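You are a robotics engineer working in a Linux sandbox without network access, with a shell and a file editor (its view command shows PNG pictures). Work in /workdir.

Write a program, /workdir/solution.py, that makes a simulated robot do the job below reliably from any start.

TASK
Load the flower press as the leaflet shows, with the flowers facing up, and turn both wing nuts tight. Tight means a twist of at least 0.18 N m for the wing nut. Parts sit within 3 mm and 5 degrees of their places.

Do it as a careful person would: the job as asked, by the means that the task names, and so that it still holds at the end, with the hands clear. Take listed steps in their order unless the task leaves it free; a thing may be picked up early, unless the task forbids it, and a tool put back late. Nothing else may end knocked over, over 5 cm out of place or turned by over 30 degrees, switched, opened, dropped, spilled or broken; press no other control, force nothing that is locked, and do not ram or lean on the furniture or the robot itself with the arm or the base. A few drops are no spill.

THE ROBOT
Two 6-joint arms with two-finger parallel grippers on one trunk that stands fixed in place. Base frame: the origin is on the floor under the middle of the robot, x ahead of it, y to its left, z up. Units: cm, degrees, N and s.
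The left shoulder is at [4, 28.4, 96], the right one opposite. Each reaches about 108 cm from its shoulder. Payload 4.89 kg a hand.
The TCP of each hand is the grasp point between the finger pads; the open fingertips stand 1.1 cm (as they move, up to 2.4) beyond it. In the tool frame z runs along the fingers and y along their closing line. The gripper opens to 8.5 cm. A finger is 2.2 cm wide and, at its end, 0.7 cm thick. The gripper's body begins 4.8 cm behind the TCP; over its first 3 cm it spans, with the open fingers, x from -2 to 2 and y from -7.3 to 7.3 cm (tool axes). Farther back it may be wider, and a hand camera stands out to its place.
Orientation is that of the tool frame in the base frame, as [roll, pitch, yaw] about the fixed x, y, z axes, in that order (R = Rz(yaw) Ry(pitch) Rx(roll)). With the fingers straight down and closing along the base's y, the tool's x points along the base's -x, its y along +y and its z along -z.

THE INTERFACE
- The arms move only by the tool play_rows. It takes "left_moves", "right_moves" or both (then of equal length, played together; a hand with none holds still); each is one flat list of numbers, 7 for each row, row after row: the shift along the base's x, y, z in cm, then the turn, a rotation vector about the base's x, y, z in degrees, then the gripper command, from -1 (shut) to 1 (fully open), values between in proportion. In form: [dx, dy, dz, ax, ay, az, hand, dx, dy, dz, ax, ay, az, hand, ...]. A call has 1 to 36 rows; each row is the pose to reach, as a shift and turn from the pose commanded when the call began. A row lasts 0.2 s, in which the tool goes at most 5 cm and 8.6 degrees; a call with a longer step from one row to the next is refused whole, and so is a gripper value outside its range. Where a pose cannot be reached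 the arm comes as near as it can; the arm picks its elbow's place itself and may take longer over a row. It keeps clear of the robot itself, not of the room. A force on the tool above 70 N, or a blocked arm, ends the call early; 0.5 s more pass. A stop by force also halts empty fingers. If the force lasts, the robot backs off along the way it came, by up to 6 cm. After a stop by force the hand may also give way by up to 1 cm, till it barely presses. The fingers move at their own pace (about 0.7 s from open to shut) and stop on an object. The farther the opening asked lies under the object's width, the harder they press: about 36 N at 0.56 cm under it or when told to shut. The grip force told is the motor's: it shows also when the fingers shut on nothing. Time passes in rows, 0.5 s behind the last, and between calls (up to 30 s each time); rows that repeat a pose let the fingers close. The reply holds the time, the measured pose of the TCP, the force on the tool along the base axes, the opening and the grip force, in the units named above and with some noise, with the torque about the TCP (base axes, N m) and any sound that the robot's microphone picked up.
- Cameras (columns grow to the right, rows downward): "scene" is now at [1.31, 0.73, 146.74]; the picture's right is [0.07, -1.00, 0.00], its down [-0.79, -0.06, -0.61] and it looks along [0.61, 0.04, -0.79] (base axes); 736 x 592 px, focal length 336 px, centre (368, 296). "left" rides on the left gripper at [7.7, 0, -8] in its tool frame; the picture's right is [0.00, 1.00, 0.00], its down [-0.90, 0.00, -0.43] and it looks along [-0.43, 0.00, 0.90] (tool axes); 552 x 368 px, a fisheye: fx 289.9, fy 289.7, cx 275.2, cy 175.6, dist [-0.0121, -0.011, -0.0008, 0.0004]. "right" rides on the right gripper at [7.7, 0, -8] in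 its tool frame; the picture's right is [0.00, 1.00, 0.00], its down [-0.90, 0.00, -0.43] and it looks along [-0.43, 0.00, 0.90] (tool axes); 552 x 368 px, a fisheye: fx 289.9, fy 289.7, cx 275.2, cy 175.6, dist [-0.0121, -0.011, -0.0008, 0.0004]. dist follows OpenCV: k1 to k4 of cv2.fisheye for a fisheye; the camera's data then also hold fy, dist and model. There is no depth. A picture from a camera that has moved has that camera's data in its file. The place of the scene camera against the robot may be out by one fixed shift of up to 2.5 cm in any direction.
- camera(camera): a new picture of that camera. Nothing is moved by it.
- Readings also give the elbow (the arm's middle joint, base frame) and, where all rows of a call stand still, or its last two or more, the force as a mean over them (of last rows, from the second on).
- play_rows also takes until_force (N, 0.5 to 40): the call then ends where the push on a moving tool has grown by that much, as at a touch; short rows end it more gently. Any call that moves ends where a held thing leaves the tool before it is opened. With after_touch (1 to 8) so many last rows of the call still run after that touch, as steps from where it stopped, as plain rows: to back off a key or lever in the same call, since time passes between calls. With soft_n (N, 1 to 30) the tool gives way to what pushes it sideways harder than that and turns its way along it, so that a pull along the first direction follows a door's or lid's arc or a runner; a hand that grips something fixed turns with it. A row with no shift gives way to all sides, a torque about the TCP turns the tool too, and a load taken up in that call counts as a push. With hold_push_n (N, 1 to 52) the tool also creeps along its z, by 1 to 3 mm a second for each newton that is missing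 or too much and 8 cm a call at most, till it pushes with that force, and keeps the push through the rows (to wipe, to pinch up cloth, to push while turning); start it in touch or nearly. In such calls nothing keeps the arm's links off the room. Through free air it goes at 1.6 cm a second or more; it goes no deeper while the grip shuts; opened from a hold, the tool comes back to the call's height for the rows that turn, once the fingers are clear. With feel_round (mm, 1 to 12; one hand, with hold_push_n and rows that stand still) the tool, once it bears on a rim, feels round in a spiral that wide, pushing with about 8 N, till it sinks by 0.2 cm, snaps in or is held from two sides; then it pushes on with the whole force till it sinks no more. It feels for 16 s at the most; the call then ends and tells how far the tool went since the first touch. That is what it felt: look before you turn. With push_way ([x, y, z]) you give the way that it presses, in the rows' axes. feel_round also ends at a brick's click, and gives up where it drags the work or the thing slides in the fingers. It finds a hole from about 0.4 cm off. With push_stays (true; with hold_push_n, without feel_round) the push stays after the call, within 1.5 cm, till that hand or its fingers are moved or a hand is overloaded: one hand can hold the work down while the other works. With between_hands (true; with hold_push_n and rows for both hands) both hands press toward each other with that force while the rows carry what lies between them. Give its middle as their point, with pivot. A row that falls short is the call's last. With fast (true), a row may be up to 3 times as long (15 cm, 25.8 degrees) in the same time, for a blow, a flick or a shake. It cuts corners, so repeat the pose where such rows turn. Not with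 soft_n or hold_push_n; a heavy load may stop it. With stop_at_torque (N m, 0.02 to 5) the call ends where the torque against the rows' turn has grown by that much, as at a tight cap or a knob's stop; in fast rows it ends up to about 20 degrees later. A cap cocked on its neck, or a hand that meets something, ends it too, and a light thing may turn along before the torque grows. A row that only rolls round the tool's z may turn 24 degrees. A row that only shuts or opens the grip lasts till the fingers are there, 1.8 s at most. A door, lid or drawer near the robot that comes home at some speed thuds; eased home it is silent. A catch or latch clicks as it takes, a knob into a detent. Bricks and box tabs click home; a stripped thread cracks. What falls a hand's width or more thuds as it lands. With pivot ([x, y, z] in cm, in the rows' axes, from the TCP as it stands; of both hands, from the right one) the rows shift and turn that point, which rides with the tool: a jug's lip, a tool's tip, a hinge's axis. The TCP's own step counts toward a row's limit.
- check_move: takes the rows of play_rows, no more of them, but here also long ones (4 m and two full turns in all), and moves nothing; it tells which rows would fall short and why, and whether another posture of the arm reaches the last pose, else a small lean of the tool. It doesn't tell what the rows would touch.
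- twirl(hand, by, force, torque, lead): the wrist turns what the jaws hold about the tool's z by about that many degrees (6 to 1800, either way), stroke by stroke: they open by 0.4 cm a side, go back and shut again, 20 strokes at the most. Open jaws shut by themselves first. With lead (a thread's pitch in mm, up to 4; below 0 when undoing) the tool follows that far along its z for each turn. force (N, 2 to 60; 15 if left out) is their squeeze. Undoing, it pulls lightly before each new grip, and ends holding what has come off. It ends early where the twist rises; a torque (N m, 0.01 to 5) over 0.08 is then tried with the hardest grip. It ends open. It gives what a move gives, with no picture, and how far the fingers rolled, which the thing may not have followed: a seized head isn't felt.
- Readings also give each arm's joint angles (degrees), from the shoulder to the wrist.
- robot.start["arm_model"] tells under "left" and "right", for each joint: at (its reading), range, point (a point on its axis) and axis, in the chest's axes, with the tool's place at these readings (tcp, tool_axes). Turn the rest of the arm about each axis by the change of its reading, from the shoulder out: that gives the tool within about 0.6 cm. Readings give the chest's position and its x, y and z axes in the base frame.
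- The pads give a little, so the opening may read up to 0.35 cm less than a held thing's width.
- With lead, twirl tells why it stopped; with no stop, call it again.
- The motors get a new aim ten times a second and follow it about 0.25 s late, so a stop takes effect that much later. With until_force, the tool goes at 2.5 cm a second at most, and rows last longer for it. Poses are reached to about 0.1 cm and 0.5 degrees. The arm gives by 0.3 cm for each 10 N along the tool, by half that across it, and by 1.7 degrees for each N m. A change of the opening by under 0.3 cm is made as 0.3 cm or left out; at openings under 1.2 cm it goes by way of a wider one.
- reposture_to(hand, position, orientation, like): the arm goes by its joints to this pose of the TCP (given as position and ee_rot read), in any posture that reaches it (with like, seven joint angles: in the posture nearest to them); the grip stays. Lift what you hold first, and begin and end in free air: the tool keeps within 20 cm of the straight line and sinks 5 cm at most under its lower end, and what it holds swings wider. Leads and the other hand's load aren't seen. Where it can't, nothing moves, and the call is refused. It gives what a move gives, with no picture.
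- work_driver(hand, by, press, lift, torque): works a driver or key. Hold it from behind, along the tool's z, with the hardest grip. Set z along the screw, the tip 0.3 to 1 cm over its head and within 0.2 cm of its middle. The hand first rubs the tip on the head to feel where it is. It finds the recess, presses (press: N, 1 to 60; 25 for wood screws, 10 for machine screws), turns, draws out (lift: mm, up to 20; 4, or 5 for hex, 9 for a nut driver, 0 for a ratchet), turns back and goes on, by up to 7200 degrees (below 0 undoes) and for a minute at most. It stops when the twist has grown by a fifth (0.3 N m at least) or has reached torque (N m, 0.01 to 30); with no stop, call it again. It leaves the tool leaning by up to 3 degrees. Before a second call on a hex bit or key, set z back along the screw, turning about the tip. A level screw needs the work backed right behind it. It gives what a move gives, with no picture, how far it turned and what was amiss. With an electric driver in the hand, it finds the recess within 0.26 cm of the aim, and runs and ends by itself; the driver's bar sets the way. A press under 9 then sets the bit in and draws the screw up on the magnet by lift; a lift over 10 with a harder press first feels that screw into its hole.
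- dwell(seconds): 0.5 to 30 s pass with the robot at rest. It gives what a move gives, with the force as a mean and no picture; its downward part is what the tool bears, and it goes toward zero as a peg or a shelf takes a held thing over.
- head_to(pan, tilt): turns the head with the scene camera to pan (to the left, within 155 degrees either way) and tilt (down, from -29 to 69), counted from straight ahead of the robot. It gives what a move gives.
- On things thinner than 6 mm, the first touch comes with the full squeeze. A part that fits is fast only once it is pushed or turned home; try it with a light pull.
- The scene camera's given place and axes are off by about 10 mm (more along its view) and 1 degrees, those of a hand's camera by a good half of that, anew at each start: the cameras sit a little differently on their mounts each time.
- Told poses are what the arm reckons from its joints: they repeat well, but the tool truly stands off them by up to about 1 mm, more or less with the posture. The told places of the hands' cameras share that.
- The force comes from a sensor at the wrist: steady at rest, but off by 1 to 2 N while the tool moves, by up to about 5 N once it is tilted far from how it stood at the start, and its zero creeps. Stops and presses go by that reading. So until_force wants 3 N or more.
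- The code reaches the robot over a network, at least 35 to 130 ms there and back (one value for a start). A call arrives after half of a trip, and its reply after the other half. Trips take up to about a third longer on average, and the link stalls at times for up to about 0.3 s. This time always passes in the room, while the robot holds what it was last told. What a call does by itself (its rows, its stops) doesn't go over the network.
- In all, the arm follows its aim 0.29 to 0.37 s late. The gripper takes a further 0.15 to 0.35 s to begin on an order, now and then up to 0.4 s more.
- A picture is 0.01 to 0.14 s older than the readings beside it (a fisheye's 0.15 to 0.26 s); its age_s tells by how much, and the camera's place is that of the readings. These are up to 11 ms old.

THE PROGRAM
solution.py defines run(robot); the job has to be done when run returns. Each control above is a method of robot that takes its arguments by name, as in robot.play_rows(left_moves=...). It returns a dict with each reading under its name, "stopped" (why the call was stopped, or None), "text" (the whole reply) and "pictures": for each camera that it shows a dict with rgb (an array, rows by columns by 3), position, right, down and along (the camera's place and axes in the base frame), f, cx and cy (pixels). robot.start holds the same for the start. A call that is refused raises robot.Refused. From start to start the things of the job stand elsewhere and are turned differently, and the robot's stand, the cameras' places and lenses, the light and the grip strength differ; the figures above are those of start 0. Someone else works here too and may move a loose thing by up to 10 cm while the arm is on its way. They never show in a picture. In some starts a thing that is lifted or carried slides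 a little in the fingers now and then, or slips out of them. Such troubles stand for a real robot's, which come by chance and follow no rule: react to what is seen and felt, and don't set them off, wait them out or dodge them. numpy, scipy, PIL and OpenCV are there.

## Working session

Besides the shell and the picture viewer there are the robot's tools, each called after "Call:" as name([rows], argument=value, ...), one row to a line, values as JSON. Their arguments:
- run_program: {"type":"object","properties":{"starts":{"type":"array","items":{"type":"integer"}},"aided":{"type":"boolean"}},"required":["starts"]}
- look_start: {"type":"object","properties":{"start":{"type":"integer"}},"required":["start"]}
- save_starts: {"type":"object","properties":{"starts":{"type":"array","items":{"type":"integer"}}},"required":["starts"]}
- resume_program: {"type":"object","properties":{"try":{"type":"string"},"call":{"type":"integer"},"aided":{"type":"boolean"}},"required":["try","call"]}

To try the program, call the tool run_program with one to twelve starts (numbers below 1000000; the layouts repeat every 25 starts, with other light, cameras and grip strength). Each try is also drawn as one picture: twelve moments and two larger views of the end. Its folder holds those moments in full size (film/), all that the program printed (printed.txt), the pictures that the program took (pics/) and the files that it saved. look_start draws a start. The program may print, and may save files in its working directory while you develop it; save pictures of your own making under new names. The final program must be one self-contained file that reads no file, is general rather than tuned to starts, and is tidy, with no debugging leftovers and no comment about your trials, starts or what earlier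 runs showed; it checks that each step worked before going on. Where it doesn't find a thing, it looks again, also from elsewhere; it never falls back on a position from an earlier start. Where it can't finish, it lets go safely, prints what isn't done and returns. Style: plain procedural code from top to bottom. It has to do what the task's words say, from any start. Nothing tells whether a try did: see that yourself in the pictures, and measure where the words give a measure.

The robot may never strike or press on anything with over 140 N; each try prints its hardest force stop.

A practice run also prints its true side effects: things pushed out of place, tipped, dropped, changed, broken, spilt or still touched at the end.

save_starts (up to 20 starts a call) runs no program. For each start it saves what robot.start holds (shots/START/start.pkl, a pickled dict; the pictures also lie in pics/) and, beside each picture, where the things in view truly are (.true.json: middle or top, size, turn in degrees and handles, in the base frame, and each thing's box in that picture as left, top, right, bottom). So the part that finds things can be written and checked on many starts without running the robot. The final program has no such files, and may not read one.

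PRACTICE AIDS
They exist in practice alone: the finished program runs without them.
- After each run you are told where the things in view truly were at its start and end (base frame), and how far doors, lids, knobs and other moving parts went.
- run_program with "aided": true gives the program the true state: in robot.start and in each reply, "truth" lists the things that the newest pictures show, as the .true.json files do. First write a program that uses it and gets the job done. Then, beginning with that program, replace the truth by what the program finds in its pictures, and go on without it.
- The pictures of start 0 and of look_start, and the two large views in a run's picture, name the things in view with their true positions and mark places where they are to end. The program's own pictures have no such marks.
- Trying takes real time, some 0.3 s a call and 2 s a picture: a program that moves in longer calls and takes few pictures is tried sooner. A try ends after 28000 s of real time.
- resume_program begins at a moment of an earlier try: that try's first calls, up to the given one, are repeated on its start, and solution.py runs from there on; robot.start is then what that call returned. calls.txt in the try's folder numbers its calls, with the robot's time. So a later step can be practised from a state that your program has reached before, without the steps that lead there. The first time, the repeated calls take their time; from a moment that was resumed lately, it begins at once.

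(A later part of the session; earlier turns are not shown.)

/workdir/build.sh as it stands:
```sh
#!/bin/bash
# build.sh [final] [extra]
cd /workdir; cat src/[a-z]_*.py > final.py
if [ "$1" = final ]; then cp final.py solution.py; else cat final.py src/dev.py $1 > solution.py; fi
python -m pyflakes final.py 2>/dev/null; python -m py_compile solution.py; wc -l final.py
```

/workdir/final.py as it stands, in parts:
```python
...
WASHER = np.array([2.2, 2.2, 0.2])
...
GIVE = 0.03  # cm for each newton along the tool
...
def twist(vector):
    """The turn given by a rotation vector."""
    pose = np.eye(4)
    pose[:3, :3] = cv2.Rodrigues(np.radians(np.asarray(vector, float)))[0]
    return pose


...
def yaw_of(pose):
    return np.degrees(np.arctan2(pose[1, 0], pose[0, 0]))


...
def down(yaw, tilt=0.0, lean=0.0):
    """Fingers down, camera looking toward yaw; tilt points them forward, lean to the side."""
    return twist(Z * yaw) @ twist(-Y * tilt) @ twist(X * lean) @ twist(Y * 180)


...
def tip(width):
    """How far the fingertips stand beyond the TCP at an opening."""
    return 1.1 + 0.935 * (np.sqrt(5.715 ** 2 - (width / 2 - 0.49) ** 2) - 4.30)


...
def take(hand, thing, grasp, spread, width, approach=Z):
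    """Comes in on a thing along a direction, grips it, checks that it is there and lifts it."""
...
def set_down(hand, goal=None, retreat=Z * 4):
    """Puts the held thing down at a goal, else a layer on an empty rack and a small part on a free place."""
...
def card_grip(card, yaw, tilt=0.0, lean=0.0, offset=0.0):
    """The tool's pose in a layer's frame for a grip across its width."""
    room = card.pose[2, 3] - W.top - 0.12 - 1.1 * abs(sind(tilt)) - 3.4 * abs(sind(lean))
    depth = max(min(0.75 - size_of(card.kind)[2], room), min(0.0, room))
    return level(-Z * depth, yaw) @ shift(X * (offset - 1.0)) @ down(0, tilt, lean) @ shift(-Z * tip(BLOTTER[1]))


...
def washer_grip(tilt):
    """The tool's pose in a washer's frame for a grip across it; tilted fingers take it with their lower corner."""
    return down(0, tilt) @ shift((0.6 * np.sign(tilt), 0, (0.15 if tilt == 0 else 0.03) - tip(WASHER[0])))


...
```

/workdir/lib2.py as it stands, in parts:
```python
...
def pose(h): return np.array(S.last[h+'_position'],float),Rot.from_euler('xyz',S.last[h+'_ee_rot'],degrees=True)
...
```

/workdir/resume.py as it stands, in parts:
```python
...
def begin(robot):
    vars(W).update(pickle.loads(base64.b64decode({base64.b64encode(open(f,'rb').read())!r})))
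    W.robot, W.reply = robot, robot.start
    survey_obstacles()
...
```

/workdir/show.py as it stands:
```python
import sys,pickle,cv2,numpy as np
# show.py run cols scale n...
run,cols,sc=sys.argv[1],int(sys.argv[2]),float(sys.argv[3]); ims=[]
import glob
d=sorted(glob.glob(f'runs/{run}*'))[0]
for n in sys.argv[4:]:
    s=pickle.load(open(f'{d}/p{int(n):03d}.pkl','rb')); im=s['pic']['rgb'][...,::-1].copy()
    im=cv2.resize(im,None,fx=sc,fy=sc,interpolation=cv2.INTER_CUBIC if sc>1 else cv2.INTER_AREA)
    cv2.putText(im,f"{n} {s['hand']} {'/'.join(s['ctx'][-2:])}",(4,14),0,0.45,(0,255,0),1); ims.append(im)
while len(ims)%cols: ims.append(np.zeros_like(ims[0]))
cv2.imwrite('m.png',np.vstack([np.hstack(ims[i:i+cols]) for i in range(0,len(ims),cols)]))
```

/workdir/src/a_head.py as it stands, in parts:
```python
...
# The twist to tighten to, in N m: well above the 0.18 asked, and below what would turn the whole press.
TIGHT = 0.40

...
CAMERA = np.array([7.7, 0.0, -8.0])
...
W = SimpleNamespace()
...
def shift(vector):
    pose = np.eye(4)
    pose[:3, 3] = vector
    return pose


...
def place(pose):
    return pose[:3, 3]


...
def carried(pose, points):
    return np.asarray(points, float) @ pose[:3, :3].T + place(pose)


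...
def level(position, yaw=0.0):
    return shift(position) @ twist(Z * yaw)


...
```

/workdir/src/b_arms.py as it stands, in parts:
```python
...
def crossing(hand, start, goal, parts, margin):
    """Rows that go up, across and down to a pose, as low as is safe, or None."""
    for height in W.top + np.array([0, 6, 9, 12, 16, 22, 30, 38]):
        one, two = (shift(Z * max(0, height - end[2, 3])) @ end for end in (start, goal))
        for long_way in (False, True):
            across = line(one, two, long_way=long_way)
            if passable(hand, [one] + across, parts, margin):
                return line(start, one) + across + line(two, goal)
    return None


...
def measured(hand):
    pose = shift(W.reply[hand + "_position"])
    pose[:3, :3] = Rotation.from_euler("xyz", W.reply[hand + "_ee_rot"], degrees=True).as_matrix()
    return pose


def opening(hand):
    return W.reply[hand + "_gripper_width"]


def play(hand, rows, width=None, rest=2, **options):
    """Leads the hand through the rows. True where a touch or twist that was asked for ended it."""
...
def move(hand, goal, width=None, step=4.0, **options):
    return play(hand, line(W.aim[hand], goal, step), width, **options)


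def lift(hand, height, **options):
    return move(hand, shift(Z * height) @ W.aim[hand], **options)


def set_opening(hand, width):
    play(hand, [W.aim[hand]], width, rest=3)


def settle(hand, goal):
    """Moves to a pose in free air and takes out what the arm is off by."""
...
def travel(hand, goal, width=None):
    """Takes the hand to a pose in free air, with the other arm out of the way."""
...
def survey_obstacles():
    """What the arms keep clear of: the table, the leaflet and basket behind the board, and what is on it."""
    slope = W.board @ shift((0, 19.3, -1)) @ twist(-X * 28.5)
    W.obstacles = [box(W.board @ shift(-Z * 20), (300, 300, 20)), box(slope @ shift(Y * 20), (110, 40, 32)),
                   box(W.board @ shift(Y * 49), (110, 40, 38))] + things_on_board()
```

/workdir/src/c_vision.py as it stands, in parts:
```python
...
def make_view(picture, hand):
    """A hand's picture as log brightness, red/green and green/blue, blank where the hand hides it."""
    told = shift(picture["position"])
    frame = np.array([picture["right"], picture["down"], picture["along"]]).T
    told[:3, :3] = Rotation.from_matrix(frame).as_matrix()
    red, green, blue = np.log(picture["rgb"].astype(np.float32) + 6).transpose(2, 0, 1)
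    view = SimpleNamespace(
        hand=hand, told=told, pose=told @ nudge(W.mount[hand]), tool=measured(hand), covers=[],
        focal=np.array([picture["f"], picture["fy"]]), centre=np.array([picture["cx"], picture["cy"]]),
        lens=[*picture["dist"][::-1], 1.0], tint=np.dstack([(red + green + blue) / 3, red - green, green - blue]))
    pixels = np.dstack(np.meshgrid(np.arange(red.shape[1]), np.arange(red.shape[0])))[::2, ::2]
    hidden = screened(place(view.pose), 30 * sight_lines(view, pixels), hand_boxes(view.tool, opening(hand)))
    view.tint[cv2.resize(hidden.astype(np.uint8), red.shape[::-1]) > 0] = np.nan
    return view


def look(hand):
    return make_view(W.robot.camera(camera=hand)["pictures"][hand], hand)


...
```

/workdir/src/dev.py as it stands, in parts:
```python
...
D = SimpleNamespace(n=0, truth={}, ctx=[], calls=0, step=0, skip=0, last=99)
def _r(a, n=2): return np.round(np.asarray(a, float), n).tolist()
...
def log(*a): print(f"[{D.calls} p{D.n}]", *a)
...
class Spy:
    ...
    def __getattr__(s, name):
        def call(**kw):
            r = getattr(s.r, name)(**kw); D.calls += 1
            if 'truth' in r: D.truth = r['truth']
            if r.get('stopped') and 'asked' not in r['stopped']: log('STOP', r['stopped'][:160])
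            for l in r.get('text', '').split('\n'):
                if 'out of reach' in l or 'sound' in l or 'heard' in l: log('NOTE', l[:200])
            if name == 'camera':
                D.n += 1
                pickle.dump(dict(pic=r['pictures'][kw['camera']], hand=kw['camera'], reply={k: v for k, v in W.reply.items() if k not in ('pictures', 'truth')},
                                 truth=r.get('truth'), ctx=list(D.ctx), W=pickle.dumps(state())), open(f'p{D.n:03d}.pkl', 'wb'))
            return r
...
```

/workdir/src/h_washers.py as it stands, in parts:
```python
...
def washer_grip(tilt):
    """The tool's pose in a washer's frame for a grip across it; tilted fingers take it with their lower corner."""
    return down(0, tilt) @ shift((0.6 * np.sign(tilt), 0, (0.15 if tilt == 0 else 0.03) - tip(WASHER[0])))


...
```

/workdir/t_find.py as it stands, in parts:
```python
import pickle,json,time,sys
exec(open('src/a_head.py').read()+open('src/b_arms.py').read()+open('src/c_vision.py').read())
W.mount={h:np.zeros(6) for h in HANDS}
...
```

```bash
cd /workdir && python - <<'EOF'
p='src/c_vision.py'; s=open(p).read()
s=s.replace('''    told = shift(picture["position"])
''','''    told = shift(carried(measured(hand), CAMERA))
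''')
open(p,'w').write(s)
p='src/b_arms.py'; s=open(p).read()
s=s.replace('''    """Rows that go up, across and down to a pose, as low as is safe, or None."""
    for height in W.top + np.array([0, 6, 9, 12, 16, 22, 30, 38]):
''','''    """Rows that go up, across and down to a pose, or None; a long way leads over all that may stand on the board."""
    far = norm((place(goal) - place(start))[:2]) > 14
    for height in W.top + np.roll([0, 6, 10, 13, 17, 22, 30, 38], -2 * far):
''')
open(p,'w').write(s)
p='src/a_head.py'; s=open(p).read()
s=s.replace("TIGHT = 0.40","TIGHT = 0.35")
open(p,'w').write(s)
p='src/dev.py'; s=open(p).read()
s=s.replace('''            r = getattr(s.r, name)(**kw); D.calls += 1
''','''            t0 = time.time(); r = getattr(s.r, name)(**kw); D.calls += 1
            open('trace.txt', 'a').write(f"{D.calls} {time.time() - t0:.1f}s {r.get('clock')} {'/'.join(D.ctx[-2:])} {[(k, len(v) // 7 if k.endswith('moves') else v) for k, v in kw.items()]} " + ' '.join(f"{r.get(W.worker + '_' + k)}" for k in ('position', 'ee_rot', 'force', 'ft_torque', 'gripper_width', 'gripper_force')) + f" {(r.get('stopped') or '')[:60]}\\n")
''')
open(p,'w').write(s)
EOF
cat > x_flat.py <<'EOF'
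def tr(name): return [t for t in D.truth if t['name']==name]
def rd(h,m=''): log(m,_r(place(measured(h))),W.reply[h+'_force'],opening(h),W.reply[h+'_gripper_force'],[(t['centre'],t['tilt']) for t in tr('washer')])
def _run(robot):
    begin(robot); D.truth=robot.start['truth']; h='right'
    pl=tr('press plate')[0]; W.board=level((*pl['centre'][:2],75),pl['yaw'])@shift((-26.5,4.1,0))
    b=tr('press base')[0]; W.base=level((*b['centre'][:2],75),b['yaw']); survey_obstacles()
    at=carried(W.board,(22.5,-12,.8))
    w=SimpleNamespace(kind='washer',pose=level(at,0),lost=False)
    take(h,w,w.pose@washer_grip(0),3.2,2.2); rd(h,'took')
    spot=carried(W.board,(12,-12,0))
    set_down(h,level(spot,0)); rd(h,'put')
    for spread,mode,up in ((3.2,'lift',0.11),(3.2,'lift',0.04),(3.2,'lift',0.0),(3.2,'push',3),(3.2,'push',8),(3.2,'lift',-0.15)):
        c=np.array(min(tr('washer'),key=lambda t:norm(np.array(t['centre'])-spot))['centre'])
        g=level((*c[:2],75),0)@washer_grip(0)
        travel(h,shift(Z*1.5)@g,spread); settle(h,shift(Z*.8)@g); rd(h,f'--- {mode} {up}')
        r=move(h,shift(-Z*.4)@g,step=0.1,until_force=4); rd(h,f'touch {r}')
        if mode=='lift':
            move(h,shift(Z*up)@W.aim[h]); rd(h,'eased'); set_opening(h,1.4)
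        else:
            play(h,[W.aim[h]],rest=3,hold_push_n=up); rd(h,'pushed'); play(h,[W.aim[h]],1.4,rest=5,hold_push_n=up)
        rd(h,'shut')
        try:
            lift(h,1.5); look(h); rd(h,'lifted'); lift(h,-1.3)
        except Trouble as e: log(e)
        set_opening(h,3.2); lift(h,2)
EOF
./build.sh x_flat.py
```

```text
1719 final.py
```

Call:
run_program(starts=[0], aided=true)

```text
start 0: the program ran to its end; ended at 132 s after 76 calls; force stops 0; side effects: none; picture: runs/028_start0/film.png
truly, at the start (base frame, cm): press base middle [68.2, 9.6, 78.2], turned -107.0 degrees; pink flower blotter middle [43.4, 20.1, 76.2], turned -45.0 degrees; plain blotter middle [49.3, 26.0, 76.2], turned -45.0 degrees; blue flower blotter middle [86.8, -11.4, 76.2], turned -45.0 degrees; plain blotter middle [37.5, 14.1, 76.2], turned -45.0 degrees; yellow flower blotter middle [55.3, 32.0, 76.3], turned -45.0 degrees; plain blotter middle [92.8, -5.5, 76.3], turned -45.0 degrees; press plate middle [80.9, -17.4, 76.6], turned -45.0 degrees; washer middle [72.5, -20.1, 75.9], turned -45.0 degrees; washer middle [78.1, -25.8, 75.9], turned -45.0 degrees; wing nut middle [56.2, 2.5, 75.9], turned -45.0 degrees; wing nut middle [63.3, -4.6, 75.9], turned -45.0 degrees; flower pressing board middle [65.1, 4.3, 75.1], turned -45.0 degrees; grey silicone mat middle [72.9, 8.9, 74.1], turned -135.0 degrees; stencil wallet middle [77.4, 49.9, 90.7], turned -135.0 degrees; cling film box middle [67.8, 60.0, 93.2], turned -135.0 degrees
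truly, at the end (base frame, cm): press base middle [68.2, 9.5, 78.2], turned -107.0 degrees; pink flower blotter middle [43.4, 20.1, 76.2], turned -45.0 degrees; plain blotter middle [49.3, 26.0, 76.2], turned -45.0 degrees; blue flower blotter middle [86.8, -11.4, 76.2], turned -45.0 degrees; plain blotter middle [37.5, 14.1, 76.2], turned -45.0 degrees; yellow flower blotter middle [55.3, 32.0, 76.3], turned -45.0 degrees; plain blotter middle [92.8, -5.5, 76.3], turned -45.0 degrees; press plate middle [80.9, -17.4, 76.6], turned -45.0 degrees; washer middle [65.1, -12.1, 75.1], turned -46.0 degrees; washer middle [78.2, -25.8, 75.9], turned -45.0 degrees; wing nut middle [56.2, 2.5, 75.9], turned -45.0 degrees; wing nut middle [63.3, -4.6, 75.9], turned -45.0 degrees; flower pressing board middle [65.1, 4.2, 75.1], turned -45.0 degrees; grey silicone mat middle [72.9, 8.9, 74.1], turned -135.0 degrees; cling film box middle [67.8, 60.0, 93.2], turned -135.0 degrees; transfer tape roll middle [70.3, 72.1, 90.7], turned -135.0 degrees
, 0)]
[28 p2] lifted [65.13, -12.7, 78.84] [0.4, 1.3, -0.5] 1.37 0.0 [([65.1, -12.6, 75.1], 0), ([78.1, -25.8, 75.9], 0)]
[35 p2] --- lift 0.0 [65.1, -12.57, 78.05] [0.4, 0.5, 0.0] 3.15 0.0 [([65.1, -12.6, 75.1], 0), ([78.1, -25.8, 75.9], 0)]
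[36 p2] touch True [65.1, -12.58, 77.29] [0.3, -0.1, 1.0] 3.15 0.1 [([65.1, -12.6, 75.1], 0), ([78.1, -25.8, 75.9], 0)]
[37 p2] eased [65.1, -12.57, 77.29] [0.5, 0.4, 0.1] 3.15 0.1 [([65.1, -12.6, 75.1], 0), ([78.1, -25.8, 75.9], 0)]
[38 p2] shut [65.09, -12.5, 77.57] [0.1, 2.0, 6.7] 1.37 0.0 [([65.2, -12.5, 75.1], 0), ([78.1, -25.8, 75.9], 0)]
[40 p3] lifted [65.07, -12.67, 78.77] [0.7, 1.0, 0.0] 1.37 0.0 [([65.1, -12.5, 75.1], 0), ([78.1, -25.8, 75.9], 0)]
[45 p3] --- push 3 [65.08, -12.22, 78.01] [0.8, 0.3, 0.1] 3.15 0.0 [([65.1, -12.2, 75.1], 0), ([78.1, -25.8, 75.9], 0)]
[46 p3] touch True [65.06, -12.23, 77.3] [0.2, 1.1, 0.9] 3.15 0.1 [([65.1, -12.2, 75.1], 0), ([78.1, -25.8, 75.9], 0)]
[47 p3] pushed [65.06, -12.23, 77.3] [-0.1, 0.6, 2.4] 3.15 0.1 [([65.1, -12.2, 75.1], 0), ([78.1, -25.8, 75.9], 0)]
[48 p3] shut [65.05, -12.22, 77.59] [-0.6, 0.8, 3.1] 1.37 0.1 [([65.1, -12.1, 75.1], 0), ([78.1, -25.8, 75.9], 0)]
[50 p4] lifted [65.04, -12.24, 79.0] [0.2, 1.2, -0.2] 1.37 0.0 [([65.1, -12.1, 75.1], 0), ([78.1, -25.8, 75.9], 0)]
[55 p4] --- push 8 [65.09, -12.13, 78.0] [0.6, 0.3, 0.4] 3.15 0.0 [([65.1, -12.1, 75.1], 0), ([78.1, -25.8, 75.9], 0)]
[56 p4] touch True [65.1, -12.13, 77.31] [0.2, -0.1, 0.0] 3.15 0.0 [([65.1, -12.1, 75.1], 0), ([78.1, -25.8, 75.9], 0)]
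[57 p4] pushed [65.12, -12.05, 77.27] [-1.6, -0.3, 7.1] 3.19 0.8 [([65.1, -12.1, 75.1], 0), ([78.1, -25.8, 75.9], 0)]
[58 p4] shut [65.16, -11.98, 77.55] [0.7, 1.5, 7.5] 1.23 1.3 [([65.1, -12.0, 75.1], 0), ([78.2, -25.8, 75.9], 0)]
[60 p5] lifted [65.05, -12.05, 78.65] [0.0, 0.5, -0.2] 1.52 0.0 [([65.1, -12.0, 75.1], 0), ([78.2, -25.8, 75.9], 0)]
[68 p5] --- lift -0.15 [65.12, -12.12, 78.06] [0.1, 0.7, 0.4] 3.25 0.2 [([65.1, -12.1, 75.1], 0), ([78.2, -25.8, 75.9], 0)]
[69 p5] touch True [65.11, -12.14, 77.29] [0.9, 1.2, 0.9] 3.25 0.1 [([65.1, -12.1, 75.1], 0), ([78.2, -25.8, 75.9], 0)]
[70 p5] eased [65.11, -12.14, 77.29] [0.4, 1.0, 3.6] 3.25 0.1 [([65.1, -12.1, 75.1], 0), ([78.2, -25.8, 75.9], 0)]
[71 p5] shut [65.16, -12.11, 77.54] [-1.3, 1.9, 10.3] 1.41 0.1 [([65.2, -12.1, 75.1], 0), ([78.2, -25.8, 75.9], 0)]
[73 p6] lifted [65.02, -12.11, 78.63] [0.2, 0.7, -0.1] 1.44 0.1 [([65.1, -12.1, 75.1], 0), ([78.2, -25.8, 75.9], 0)]
[76 p6] real time 241 cpu 1
```

```bash
cd /workdir; head -12 runs/028_start0/printed.txt | cut -c1-150; python show.py 028 3 1.1 1 4 5; sed -n '22,28p;56,60p' runs/028_start0/trace.txt | cut -c1-220
```

```text
[6 p0] take right washer w2.2 f35.2 tilt 0 q[7.0, 40.0, 0.0, 87.0, 127.0, 90.0, 7.0]
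[6 p0] took [72.51, -20.16, 81.0] [1.3, 0.9, -0.2] 2.2 35.2 [([72.6, -20.1, 78.9], 0), ([78.1, -25.8, 75.9], 0)]
[11 p0] put [64.99, -12.73, 81.49] [0.3, 0.8, -1.2] 3.15 0.0 [([65.1, -12.7, 75.1], 0), ([78.1, -25.8, 75.9], 0)]
[13 p0] --- lift 0.11 [65.09, -12.74, 78.04] [0.7, 0.7, -0.1] 3.15 0.0 [([65.1, -12.7, 75.1], 0), ([78.1, -25.8, 75.9], 0)]
[14 p0] touch True [65.1, -12.71, 77.29] [-0.1, 0.0, 0.5] 3.15 0.1 [([65.1, -12.7, 75.1], 0), ([78.1, -25.8, 75.9], 0)]
[15 p0] eased [65.09, -12.7, 77.39] [0.5, 0.0, -0.2] 3.15 0.0 [([65.1, -12.7, 75.1], 0), ([78.1, -25.8, 75.9], 0)]
[16 p0] shut [65.12, -12.72, 77.57] [-0.5, 0.4, 3.9] 1.37 0.1 [([65.1, -12.7, 75.1], 0), ([78.1, -25.8, 75.9], 0)]
[18 p1] lifted [65.11, -12.71, 78.87] [0.4, 0.9, 0.0] 1.37 0.0 [([65.1, -12.7, 75.1], 0), ([78.1, -25.8, 75.9], 0)]
[23 p1] --- lift 0.04 [65.12, -12.67, 78.04] [0.3, 0.9, 0.4] 3.15 0.2 [([65.1, -12.7, 75.1], 0), ([78.1, -25.8, 75.9], 0)]
[24 p1] touch True [65.11, -12.68, 77.3] [1.0, -0.1, 1.3] 3.15 0.1 [([65.1, -12.7, 75.1], 0), ([78.1, -25.8, 75.9], 0)]
[25 p1] eased [65.12, -12.68, 77.3] [0.7, 0.3, 1.0] 3.15 0.1 [([65.1, -12.7, 75.1], 0), ([78.1, -25.8, 75.9], 0)]
[26 p1] shut [65.14, -12.68, 77.56] [-0.2, 0.2, 6.1] 1.37 0.1 [([65.1, -12.6, 75.1], 0), ([78.1, -25.8, 75.9], 0)]
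22 1.3s 41.3  [('right_moves', 5)] [65.09, -12.69, 78.76] [-180.0, 0.0, 180.0] [0.3, 0.3, 0.2] [-0.03, 0.05, 0.0] 3.15 0.2 
23 1.2s 42.7  [('right_moves', 3)] [65.12, -12.67, 78.04] [-180.0, 0.0, 180.0] [0.3, 0.9, 0.4] [-0.11, 0.04, 0.01] 3.15 0.2 
24 4.1s 45.4  [('right_moves', 15), ('until_force', 4)] [65.11, -12.68, 77.3] [179.9, 0.0, 180.0] [1.0, -0.1, 1.3] [0.03, 0.14, 0.01] 3.15 0.1 stopped in row 11 (right hand): the force on the tool change
25 4.4s 46.8  [('right_moves', 3)] [65.12, -12.68, 77.3] [-180.0, 0.0, 180.0] [0.7, 0.3, 1.0] [-0.02, 0.1, 0.02] 3.15 0.1 
26 7.8s 48.9  [('right_moves', 4)] [65.14, -12.68, 77.56] [179.9, 0.1, 180.0] [-0.2, 0.2, 6.1] [-0.14, 0.14, 0.01] 1.37 0.1 
27 3.1s 50.3  [('right_moves', 3)] [65.13, -12.7, 78.84] [-180.0, 0.0, 180.0] [0.4, 1.3, -0.5] [-0.17, 0.06, -0.01] 1.37 0.0 
28 0.9s None  [('camera', 'right')] None None None None None None 
56 3.6s 95.7  [('right_moves', 15), ('until_force', 4)] [65.1, -12.13, 77.31] [-179.7, 0.1, 180.0] [0.2, -0.1, 0.0] [0.01, 0.03, 0.01] 3.15 0.0 stopped in row 10 (right hand): the force on the tool change
57 5.4s 97.2  [('right_moves', 4), ('hold_push_n', 8)] [65.12, -12.05, 77.27] [-179.9, 0.2, 180.0] [-1.6, -0.3, 7.1] [0.07, 0.07, 0.02] 3.19 0.8 
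58 10.4s 100.0  [('right_moves', 6), ('hold_push_n', 8)] [65.16, -11.98, 77.55] [-180.0, 0.1, -179.9] [0.7, 1.5, 7.5] [0.05, 0.06, 0.01] 1.23 1.3 
59 2.9s 101.3  [('right_moves', 3)] [65.05, -12.05, 78.65] [-179.9, -0.1, -179.9] [0.0, 0.5, -0.2] [-0.08, -0.01, 0.0] 1.52 0.0 
60 0.8s None  [('camera', 'right')] None None None None None None 
```

View /workdir/m.png

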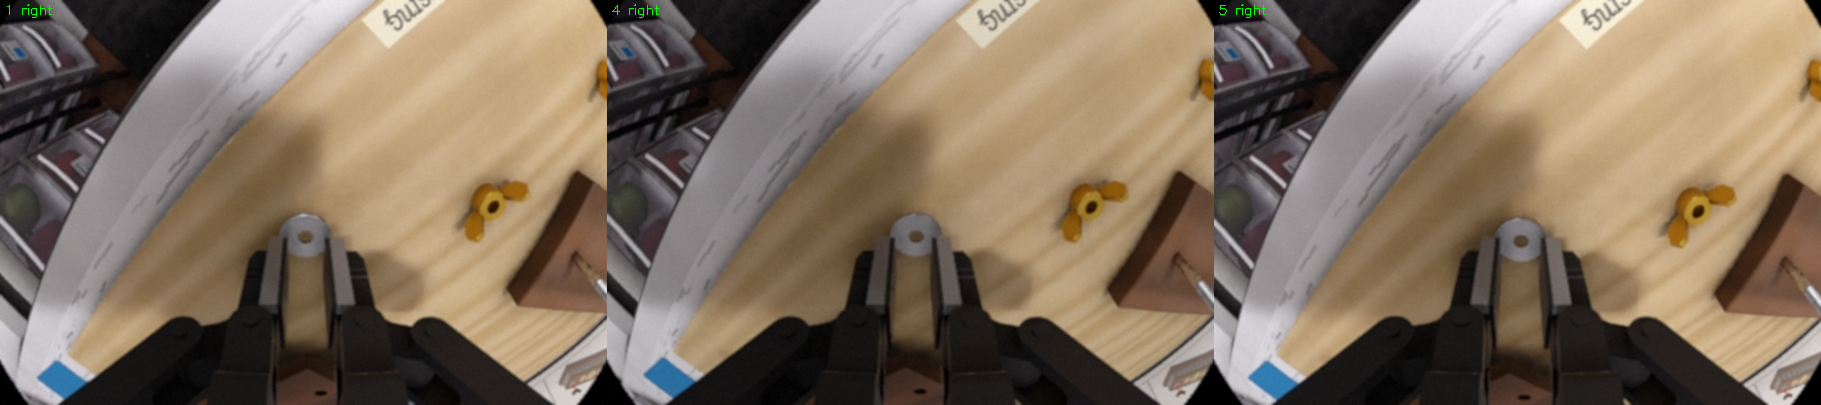

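```bash
cd /workdir && python - <<'EOF'
s=open('x_flat.py').read()
a=s.index("    for spread,mode,up in")
s=s[:a]+'''    for spread,width,push,tilt in ((2.8,2.1,4,0),(2.8,2.0,10,0),(2.8,2.0,25,0),(2.8,1.8,25,0),(2.8,2.0,6,14),(2.8,1.4,40,0)):
        c=np.array(min(tr('washer'),key=lambda t:norm(np.array(t['centre'])-spot))['centre'])
        g=level((*c[:2],75),0)@washer_grip(tilt)
        travel(h,shift(Z*1.5)@g,spread); settle(h,shift(Z*.8)@g); log(f'--- {width} {push} {tilt}')
        r=move(h,shift(-Z*.6)@g,step=0.1,until_force=4); z=W.aim[h]
        move(h,shift(-Z*GIVE*push)@W.aim[h],step=.1); rd(h,'pushed')
        set_opening(h,width); rd(h,'shut')
        try:
            move(h,shift(Z*.1)@z,step=.1); rd(h,'eased'); lift(h,1.5); look(h); rd(h,'lifted'); lift(h,-1.3)
        except Trouble as e: log(e)
        set_opening(h,3.2); lift(h,2); look(h)
'''
s=s.replace("[(t['centre'],t['tilt']) for t in tr('washer')]","[(t['centre'],t['tilt']) for t in tr('washer')][:1]")
open('x_flat.py','w').write(s)
EOF
./build.sh x_flat.py
```

```text
1719 final.py
```

Call:
run_program(starts=[0], aided=true)

```text
start 0: the program ran to its end; ended at 138 s after 80 calls; force stops 0; side effects: none; picture: runs/029_start0/film.png
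truly, at the start (base frame, cm): press base middle [68.2, 9.6, 78.2], turned -107.0 degrees; pink flower blotter middle [43.4, 20.1, 76.2], turned -45.0 degrees; plain blotter middle [49.3, 26.0, 76.2], turned -45.0 degrees; blue flower blotter middle [86.8, -11.4, 76.2], turned -45.0 degrees; plain blotter middle [37.5, 14.1, 76.2], turned -45.0 degrees; yellow flower blotter middle [55.3, 32.0, 76.3], turned -45.0 degrees; plain blotter middle [92.8, -5.5, 76.3], turned -45.0 degrees; press plate middle [80.9, -17.4, 76.6], turned -45.0 degrees; washer middle [72.5, -20.1, 75.9], turned -45.0 degrees; washer middle [78.1, -25.8, 75.9], turned -45.0 degrees; wing nut middle [56.2, 2.5, 75.9], turned -45.0 degrees; wing nut middle [63.3, -4.6, 75.9], turned -45.0 degrees; flower pressing board middle [65.1, 4.3, 75.1], turned -45.0 degrees; grey silicone mat middle [72.9, 8.9, 74.1], turned -135.0 degrees; stencil wallet middle [77.4, 49.9, 90.7], turned -135.0 degrees; cling film box middle [67.8, 60.0, 93.2], turned -135.0 degrees
truly, at the end (base frame, cm): press base middle [68.2, 9.6, 78.2], turned -107.0 degrees; pink flower blotter middle [43.4, 20.1, 76.2], turned -45.0 degrees; plain blotter middle [49.4, 26.0, 76.2], turned -45.0 degrees; blue flower blotter middle [86.9, -11.4, 76.2], turned -45.0 degrees; plain blotter middle [37.5, 14.1, 76.2], turned -45.0 degrees; yellow flower blotter middle [55.3, 32.0, 76.3], turned -45.0 degrees; plain blotter middle [92.8, -5.5, 76.3], turned -45.0 degrees; press plate middle [80.9, -17.4, 76.6], turned -45.0 degrees; washer middle [65.1, -12.4, 75.1], turned -45.0 degrees; washer middle [78.2, -25.8, 75.9], turned -45.0 degrees; wing nut middle [56.2, 2.5, 75.9], turned -45.0 degrees; wing nut middle [63.3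, -4.6, 75.9], turned -45.0 degrees; flower pressing board middle [65.1, 4.3, 75.1], turned -45.0 degrees; grey silicone mat middle [72.9, 8.9, 74.1], turned -135.0 degrees; cling film box middle [67.8, 60.0, 93.2], turned -135.0 degrees; transfer tape roll middle [70.3, 72.1, 90.7], turned -135.0 degrees
1, -0.2, 3.0] 2.75 0.0 [([65.1, -12.7, 75.1], 0)]
[18 p0] shut [65.15, -12.63, 77.49] [-0.8, 0.4, 6.0] 2.17 0.1 [([65.1, -12.6, 75.2], 7)]
[19 p0] eased [65.16, -12.59, 77.48] [0.1, 1.5, 1.8] 2.17 0.6 [([65.1, -12.2, 75.8], 43)]
[21 p1] lifted [65.08, -12.64, 78.92] [0.4, 0.7, -0.6] 2.13 0.0 [([65.1, -12.6, 75.1], 0)]
[27 p2] --- 2.0 10 0
[29 p2] pushed [65.12, -12.63, 77.3] [-0.9, 0.2, 7.6] 2.83 0.2 [([65.1, -12.6, 75.1], 0)]
[30 p2] shut [65.16, -12.6, 77.51] [-1.9, -0.4, 11.2] 1.92 2.3 [([65.1, -12.6, 75.1], 0)]
[31 p2] eased [65.18, -12.59, 77.53] [-0.2, 0.0, 2.7] 1.88 1.3 [([65.1, -12.6, 75.1], 0)]
[33 p3] lifted [65.16, -12.61, 78.89] [0.6, 0.6, -0.2] 1.84 0.0 [([65.1, -12.6, 75.1], 0)]
[39 p4] --- 2.0 25 0
[41 p4] pushed [65.08, -12.57, 77.31] [-3.9, -0.5, 15.9] 2.89 1.2 [([65.1, -12.6, 75.1], 0)]
[42 p4] shut [65.23, -12.57, 77.5] [-3.2, 0.6, 19.6] 1.73 1.2 [([65.2, -12.6, 75.1], 0)]
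[43 p4] STOP stopped in row 11 (right hand): the held thing left the tool; the commanded pose is now the measured one
[43 p4] stopped in row 11 (right hand): the held thing left the tool; the commanded pose is now the measured one
[48 p5] --- 1.8 25 0
[50 p5] pushed [65.06, -12.5, 77.3] [-4.0, 0.0, 16.4] 2.89 2.2 [([65.1, -12.5, 75.1], 0)]
[51 p5] shut [65.14, -12.42, 77.53] [-4.6, 1.2, 21.5] 1.67 4.8 [([65.1, -12.4, 75.1], 0)]
[52 p5] eased [65.14, -12.47, 77.56] [1.2, 0.8, 4.1] 1.56 1.0 [([65.1, -12.4, 75.1], 0)]
[53 p5] STOP stopped in row 3 (right hand): the held thing left the tool; the commanded pose is now the measured one
[53 p5] stopped in row 3 (right hand): the held thing left the tool; the commanded pose is now the measured one
[58 p6] --- 2.0 6 14
[60 p6] pushed [63.93, -12.39, 77.5] [-1.1, -1.7, 4.1] 2.79 0.0 [([65.1, -12.4, 75.1], 0)]
[61 p6] shut [63.91, -12.34, 77.54] [-1.1, 1.0, 5.3] 1.96 0.1 [([65.1, -12.4, 75.1], 0)]
[62 p6] eased [63.91, -12.36, 77.54] [-0.3, 0.0, 0.1] 1.99 0.2 [([65.1, -12.4, 75.1], 0)]
[64 p7] lifted [63.92, -12.46, 79.13] [0.0, -0.1, 0.0] 1.99 0.0 [([65.1, -12.4, 75.1], 0)]
[73 p8] --- 1.4 40 0
[75 p8] pushed [65.13, -12.34, 77.31] [-7.0, -1.6, 28.6] 2.6 6.9 [([65.1, -12.4, 75.1], 0)]
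[76 p8] shut [65.26, -12.34, 77.55] [-3.5, -2.0, 30.0] 1.27 6.2 [([65.2, -12.3, 75.1], 0)]
[77 p8] STOP stopped in row 14 (right hand): the held thing left the tool; the commanded pose is now the measured one
[77 p8] stopped in row 14 (right hand): the held thing left the tool; the commanded pose is now the measured one
[80 p9] real time 307 cpu 1
```

```bash
cd /workdir && python - <<'EOF'
s=open('x_flat.py').read()
a=s.index("    w=SimpleNamespace(kind='washer'")
s=s[:a]+'''    def touch(p,width):
        g=level((*p[:2],75),0)@down(0)@shift(-Z*tip(width))
        travel(h,shift(Z*1.5)@g,width); settle(h,shift(Z*.6)@g); move(h,shift(-Z*.6)@g,step=0.1,until_force=4)
        z=measured(h)[2,3]-tip(opening(h)); log('touch',width,round(z,3)); lift(h,2); return z
    spot=carried(W.board,(12,-12,0)); z0=touch(spot,2.2)
    def attempt(c,zt,width,ask,yaw=0,name='washer',spread=None,tilt=0):
        g=level((*c[:2],zt),yaw)@down(0,tilt)@shift(-Z*tip(width))
        travel(h,shift(Z*2.5)@g,spread or width+.8); settle(h,shift(Z*.3)@g); settle(h,g); z=measured(h)[2,3]; set_opening(h,ask)
        m=f"tips {z-tip(width)-z0:.2f} ask {ask} -> w{opening(h)} f{W.reply[h+'_gripper_force']} rise {measured(h)[2,3]-z:.2f} F{W.reply[h+'_force'][2]}"
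        try:
            lift(h,0.8); look(h); t=min(tr(name),key=lambda t:norm(np.array(t['centre'])-c)); log(m,'| lifted',opening(h),W.reply[h+'_gripper_force'],t['centre'],t['tilt']); lift(h,-0.75)
        except Trouble as e: log(m,e)
        set_opening(h,spread or width+1); lift(h,2); look(h)
        return np.array(min(tr(name),key=lambda t:norm(np.array(t['centre'])-c))['centre'])
    for d in (-0.05,0.0,0.05,0.1): attempt(at,z0+.8+d,2.2,1.4)
    w=SimpleNamespace(kind='washer',pose=level(carried(W.board,(30.5,-12,.8)),0),lost=False)
    take(h,w,w.pose@washer_grip(0),3.2,2.2); set_down(h,level(spot,0)); c=spot
    for d,ask in ((0.03,2.1),(0.0,2.1),(0.03,1.9)): c=attempt(c,z0+d,2.2,ask)
    card=SimpleNamespace(kind='blue',pose=W.board@shift((26.5,4.3,1)),lost=False)
    take(h,card,card.pose@card_grip(card,180),7.2,5.4); c=carried(W.board,(8,-14,0)); set_down(h,W.board@shift((8,-14,0)))
    for d,ask in ((0.1,4.6),(0.03,4.6),(0.03,5.2)): c=attempt(c,z0+d,5.4,ask,yaw_of(W.board),'blue flower blotter',6.4)
'''
open('x_flat.py','w').write(s)
EOF
./build.sh x_flat.py
```

```text
1719 final.py
```

Call:
run_program(starts=[0], aided=true)

```text
start 0: the program crashed; ended at 79 s after 52 calls; force stops 0; side effects: none; picture: runs/030_start0/film.png
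truly, at the start (base frame, cm): press base middle [68.2, 9.6, 78.2], turned -107.0 degrees; pink flower blotter middle [43.4, 20.1, 76.2], turned -45.0 degrees; plain blotter middle [49.3, 26.0, 76.2], turned -45.0 degrees; blue flower blotter middle [86.8, -11.4, 76.2], turned -45.0 degrees; plain blotter middle [37.5, 14.1, 76.2], turned -45.0 degrees; yellow flower blotter middle [55.3, 32.0, 76.3], turned -45.0 degrees; plain blotter middle [92.8, -5.5, 76.3], turned -45.0 degrees; press plate middle [80.9, -17.4, 76.6], turned -45.0 degrees; washer middle [72.5, -20.1, 75.9], turned -45.0 degrees; washer middle [78.1, -25.8, 75.9], turned -45.0 degrees; wing nut middle [56.2, 2.5, 75.9], turned -45.0 degrees; wing nut middle [63.3, -4.6, 75.9], turned -45.0 degrees; flower pressing board middle [65.1, 4.3, 75.1], turned -45.0 degrees; grey silicone mat middle [72.9, 8.9, 74.1], turned -135.0 degrees; stencil wallet middle [77.4, 49.9, 90.7], turned -135.0 degrees; cling film box middle [67.8, 60.0, 93.2], turned -135.0 degrees
truly, at the end (base frame, cm): press base middle [68.2, 9.5, 78.2], turned -107.0 degrees; pink flower blotter middle [43.4, 20.1, 76.2], turned -45.0 degrees; plain blotter middle [49.3, 26.0, 76.2], turned -45.0 degrees; blue flower blotter middle [86.8, -11.4, 76.2], turned -45.0 degrees; plain blotter middle [37.5, 14.1, 76.2], turned -45.0 degrees; yellow flower blotter middle [55.3, 32.0, 76.3], turned -45.0 degrees; plain blotter middle [92.8, -5.5, 76.3], turned -45.0 degrees; press plate middle [80.9, -17.4, 76.6], turned -45.0 degrees; washer middle [72.6, -22.0, 75.1], turned -52.0 degrees; washer middle [65.7, -13.3, 75.1], turned -50.0 degrees; wing nut middle [56.2, 2.5, 75.9], turned -45.0 degrees; wing nut middle [63.3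, -4.6, 75.9], turned -45.0 degrees; flower pressing board middle [65.1, 4.2, 75.1], turned -45.0 degrees; grey silicone mat middle [72.9, 8.9, 74.1], turned -135.0 degrees; cling film box middle [67.8, 60.0, 93.2], turned -135.0 degrees; transfer tape roll middle [70.3, 72.1, 90.7], turned -135.0 degrees
[4 p0] touch 2.2 74.97
[11 p1] tips 0.75 ask 1.4 -> w1.31 f6.1 rise 0.26 F5.6 | lifted 1.44 0.0 [72.6, -22.0, 75.1] 0
[22 p3] tips 0.78 ask 1.4 -> w1.44 f0.1 rise 0.00 F0.0 | lifted 1.44 0.0 [72.6, -22.0, 75.1] 0
[32 p5] tips 0.88 ask 1.4 -> w1.44 f0.1 rise 0.00 F0.0 | lifted 1.44 0.0 [72.6, -22.0, 75.1] 0
[42 p7] tips 0.93 ask 1.4 -> w1.44 f0.0 rise 0.01 F0.1 | lifted 1.44 0.0 [72.6, -22.0, 75.1] 0
[51 p8] take right washer w2.2 f35.1 tilt 0 q[2.0, 44.0, 0.0, 78.0, 123.0, 90.0, 2.0]
[52 p8] STOP stopped in row 8 (right hand): the held thing left the tool; the commanded pose is now the measured one
[52 p8] real time 93 cpu 1
Traceback (most recent call last):
  File "solution.py", line 1797, in run
    try: _run(Spy(robot))
         ~~~~^^^^^^^^^^^^
  File "solution.py", line 1823, in _run
    take(h,w,w.pose@washer_grip(0),3.2,2.2); set_down(h,level(spot,0)); c=spot
                                             ~~~~~~~~^^^^^^^^^^^^^^^^^
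  File "solution.py", line 1755, in g
    try: r = f(*a, **k)
             ~^^^^^^^^^
  File "solution.py", line 1072, in set_down
    travel(hand, shift(Z * 2) @ goal @ inv(thing.grip))
    ~~~~~~^^^^^^^^^^^^^^^^^^^^^^^^^^^^^^^^^^^^^^^^^^^^^
  File "solution.py", line 391, in travel
    play(hand, route(hand, goal, W.width[hand] if width is None else width), width)
    ~~~~^^^^^^^^^^^^^^^^^^^^^^^^^^^^^^^^^^^^^^^^^^^^^^^^^^^^^^^^^^^^^^^^^^^^^^^^^^^
  File "solution.py", line 350, in play
    raise Trouble(stopped or f"the {hand} arm fell short")
<run_path>.Trouble: stopped in row 8 (right hand): the held thing left the tool; the commanded pose is now the measured one
```

```bash
cd /workdir && python - <<'EOF'
p='src/h_washers.py'; s=open(p).read()
s=s.replace("(0.15 if tilt == 0 else 0.03) - tip(WASHER[0])))","0.42 - tip(WASHER[0])))")
open(p,'w').write(s)
s=open('x_flat.py').read()
a=s.index("    for d in (-0.05,0.0")
s=s[:a]+'''    by=yaw_of(W.board)
    for x,inside,rel,out in ((22.5,.25,22.5,.05),(30.5,.25,0,.05)):
      try:
        w=SimpleNamespace(kind='washer',pose=level(carried(W.board,(x,-12,.8)),by+90+rel),lost=False)
        take(h,w,w.pose@washer_grip(0),3.2,2.2)
        for k in range(3): move(h,shift(X*12+Z*6)@W.aim[h],step=5,rest=0); move(h,shift(-X*12-Z*6)@W.aim[h],step=5,rest=0)
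        p=carried(W.board,(x-12,-17+inside,0)); set_down(h,level(p,by+90)); look(h); t=min(tr('washer'),key=lambda t:norm(np.array(t['centre'])-p)); log(t,carried(inv(W.board),t['centre']))
        attempt(carried(W.board,(x-12,-17-1.1-out,0)),z0-.45,2.2,1.4,by+90)
      except Trouble as e: log(e); W.held=None; set_opening(h,3.2); lift(h,3)
    card=SimpleNamespace(kind='blue',pose=W.board@shift((26.5,4.3,1)),lost=False)
    take(h,card,card.pose@card_grip(card,180),7.2,5.4); c=carried(W.board,(8,-3,0)); set_down(h,W.board@shift((8,-3,0)))
    for d,ask in ((0.1,4.6),(0.03,4.6),(0.03,5.2),(-0.03,5.25)): c=attempt(c,z0+d,5.4,ask,yaw_of(W.board),'blue flower blotter',6.4)
'''
s=s.replace("c=carried(W.board,(8,-3,0)); set_down(h,W.board@shift((8,-3,0)))","c=carried(W.board,(14,-7,0)); set_down(h,W.board@shift((14,-7,0))@twist(Z*90))").replace("ask,yaw_of(W.board),'blue","ask,yaw_of(W.board)+90,'blue")
open('x_flat.py','w').write(s)
EOF
./build.sh x_flat.py
```

```text
1719 final.py
```

Call:
run_program(starts=[0], aided=true)

```text
start 0: the program ran to its end; ended at 209 s after 128 calls; force stops 0; side effects: none; picture: runs/031_start0/film.png
truly, at the start (base frame, cm): press base middle [68.2, 9.6, 78.2], turned -107.0 degrees; pink flower blotter middle [43.4, 20.1, 76.2], turned -45.0 degrees; plain blotter middle [49.3, 26.0, 76.2], turned -45.0 degrees; blue flower blotter middle [86.8, -11.4, 76.2], turned -45.0 degrees; plain blotter middle [37.5, 14.1, 76.2], turned -45.0 degrees; yellow flower blotter middle [55.3, 32.0, 76.3], turned -45.0 degrees; plain blotter middle [92.8, -5.5, 76.3], turned -45.0 degrees; press plate middle [80.9, -17.4, 76.6], turned -45.0 degrees; washer middle [72.5, -20.1, 75.9], turned -45.0 degrees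; washer middle [78.1, -25.8, 75.9], turned -45.0 degrees; wing nut middle [56.2, 2.5, 75.9], turned -45.0 degrees; wing nut middle [63.3, -4.6, 75.9], turned -45.0 degrees; flower pressing board middle [65.1, 4.3, 75.1], turned -45.0 degrees; grey silicone mat middle [72.9, 8.9, 74.1], turned -135.0 degrees; stencil wallet middle [77.4, 49.9, 90.7], turned -135.0 degrees; cling film box middle [67.8, 60.0, 93.2], turned -135.0 degrees
truly, at the end (base frame, cm): press base middle [68.3, 9.5, 78.2], turned -107.0 degrees; pink flower blotter middle [43.4, 20.0, 76.2], turned -45.0 degrees; plain blotter middle [49.4, 26.0, 76.2], turned -45.0 degrees; blue flower blotter middle [71.2, -11.7, 75.2], turned 45.0 degrees; plain blotter middle [37.5, 14.1, 76.2], turned -45.0 degrees; yellow flower blotter middle [55.3, 31.9, 76.3], turned -45.0 degrees; plain blotter middle [92.8, -5.5, 76.3], turned -45.0 degrees; press plate middle [83.2, -19.1, 76.6], turned -41.0 degrees; washer middle [60.7, -15.0, 75.0], turned -68.0 degrees; washer middle [67.9, -20.3, 75.1], turned -40.0 degrees; wing nut middle [56.3, 2.5, 75.9], turned -45.0 degrees; wing nut middle [63.3, -4.6, 75.9], turned -45.0 degrees; flower pressing board middle [65.1, 4.2, 75.1], turned -45.0 degrees; grey silicone mat middle [72.9, 8.9, 74.1], turned -135.0 degrees; cling film box middle [67.8, 60.0, 93.2], turned -135.0 degrees; flower press leaflet middle [91.6, 19.4, 87.4], turned -45.0 degrees
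[4 p0] touch 2.2 74.97
[10 p0] take right washer w2.03 f35.7 tilt 0 q[7.0, 40.0, 0.0, 87.0, 127.0, 90.0, -60.0]
[24 p1] {'name': 'washer', 'centre': [60.7, -15.0, 75.0], 'size': [2.2, 2.2, 0.2], 'yaw': -67.0, 'tilt': 0, 'foot_top_z': [74.9, 75.2]} [ 10.51938675 -16.68650071   0.        ]
[30 p2] tips -0.44 ask 1.4 -> w1.99 f35.5 rise 0.00 F1.5 | lifted 1.99 35.4 [60.7, -15.0, 75.8] 0
[39 p3] take right washer w2.2 f34.7 tilt 0 q[2.0, 44.0, 0.0, 78.0, 123.0, 90.0, -42.0]
[51 p4] {'name': 'washer', 'centre': [66.4, -20.7, 75.0], 'size': [2.2, 2.2, 0.2], 'yaw': -45.0, 'tilt': 0, 'foot_top_z': [74.9, 75.2]} [ 18.58040405 -16.68650071   0.        ]
[57 p5] tips -0.49 ask 1.4 -> w1.37 f0.2 rise 0.01 F-0.4 | lifted 1.37 0.1 [67.4, -19.8, 75.1] 0
[68 p6] take right blue w5.4 f34.7 tilt 0 q[11.0, 63.0, 0.0, 42.0, 106.0, 90.0, -124.0]
[88 p7] tips 0.15 ask 4.6 -> w4.81 f1.9 rise -0.02 F8.1 | lifted 4.6 0.0 [70.4, -10.9, 75.2] 0
[103 p8] STOP stopped in row 3 (right hand): the held thing left the tool; the commanded pose is now the measured one
[103 p8] tips -0.06 ask 4.6 -> w4.48 f2.9 rise 0.55 F14.6 stopped in row 3 (right hand): the held thing left the tool; the commanded pose is now the measured one
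[113 p9] STOP stopped in row 3 (right hand): the held thing left the tool; the commanded pose is now the measured one
[113 p9] tips 0.02 ask 5.2 -> w5.07 f6.6 rise 0.39 F11.4 stopped in row 3 (right hand): the held thing left the tool; the commanded pose is now the measured one
[124 p11] tips -0.02 ask 5.25 -> w5.11 f3.4 rise 0.29 F8.4 | lifted 5.32 0.0 [71.2, -11.6, 75.2] 0
[128 p12] real time 495 cpu 2
```

```bash
cd /workdir; python show.py 031 3 1.1 2 7 11; sed -n '78,88p;98,103p' runs/031_start0/trace.txt | cut -c1-200
```

```text
78 4.1s 135.0 set_down [('right_moves', 4)] [70.8, -9.86, 82.16] [179.0, -0.3, 44.8] [0.1, 0.9, -0.2] [-0.12, 0.02, -0.01] 7.2 0.1 
79 4.8s 140.4  [('right_moves', 21)] [70.12, -10.54, 81.07] [-179.7, 0.3, -158.5] [0.2, 1.1, -0.6] [-0.14, 0.03, 0.01] 6.4 0.1 
80 1.7s 142.4  [('right_moves', 6)] [70.05, -10.66, 79.46] [-179.7, 0.1, -134.9] [0.5, 0.5, -0.3] [-0.06, 0.06, 0.01] 6.4 0.1 
81 4.9s 143.8  [('right_moves', 3)] [70.22, -10.79, 77.87] [-178.7, 0.5, -135.0] [1.9, -1.9, 12.8] [-0.44, -0.31, -0.03] 6.59 5.4 
82 6.5s 145.1  [('right_moves', 3)] [69.95, -10.54, 77.16] [179.9, -0.2, -135.1] [1.8, -1.3, 8.6] [-0.23, -0.08, -0.03] 6.59 3.1 
83 5.7s 146.6  [('right_moves', 3)] [69.94, -10.53, 77.21] [179.6, -0.2, -135.0] [1.0, 0.5, 6.0] [-0.19, -0.03, 0.0] 6.55 1.5 
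84 5.0s 148.0  [('right_moves', 3)] [69.97, -10.58, 77.21] [179.6, -0.2, -134.9] [0.1, 2.0, 3.2] [-0.12, 0.03, 0.04] 6.52 0.2 
85 4.5s 149.3  [('right_moves', 3)] [70.04, -10.65, 77.13] [179.9, -0.1, -135.0] [2.0, 0.0, 7.2] [-0.21, -0.05, 0.02] 6.59 2.5 
86 10.8s 151.3  [('right_moves', 4)] [69.92, -10.6, 77.11] [179.1, 0.1, -134.9] [-1.2, 1.2, 8.1] [-0.01, 0.14, 0.04] 4.81 1.9 
87 6.0s 152.6  [('right_moves', 3)] [69.91, -10.57, 77.63] [179.2, -0.2, -135.0] [0.3, 0.9, 0.3] [-0.11, 0.07, 0.0] 4.6 0.0 
88 1.2s None  [('camera', 'right')] None None None None None None 
98 5.3s 167.0  [('right_moves', 3)] [70.59, -11.03, 77.15] [-179.7, 0.0, -134.9] [-0.9, -0.1, 6.3] [-0.2, -0.12, -0.03] 6.52 1.6 
99 5.0s 168.3  [('right_moves', 3)] [70.58, -11.01, 77.1] [-179.9, 0.1, -134.9] [0.4, 0.9, 6.6] [-0.25, -0.14, 0.01] 6.52 1.9 
100 6.2s 169.7  [('right_moves', 3)] [70.4, -10.95, 76.87] [179.8, 0.0, -134.9] [-0.5, 1.1, 3.6] [-0.14, 0.02, 0.01] 6.52 0.2 
101 6.3s 171.1  [('right_moves', 3)] [70.46, -10.99, 76.92] [179.7, 0.0, -134.9] [-0.9, 2.2, 2.9] [-0.17, 0.02, 0.02] 6.48 0.0 
102 11.7s 173.8  [('right_moves', 4)] [70.59, -10.98, 77.47] [179.6, 0.1, -135.0] [-1.7, 0.2, 14.6] [-0.03, 0.13, -0.03] 4.48 2.9 
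103 4.1s 174.9  [('right_moves', 3)] [70.5, -11.04, 77.63] [179.6, 0.0, -135.0] [0.8, 1.6, -0.2] [-0.21, 0.12, 0.01] 4.52 0.1 stopped in row 3 (right hand): the held thing left the tool;
```

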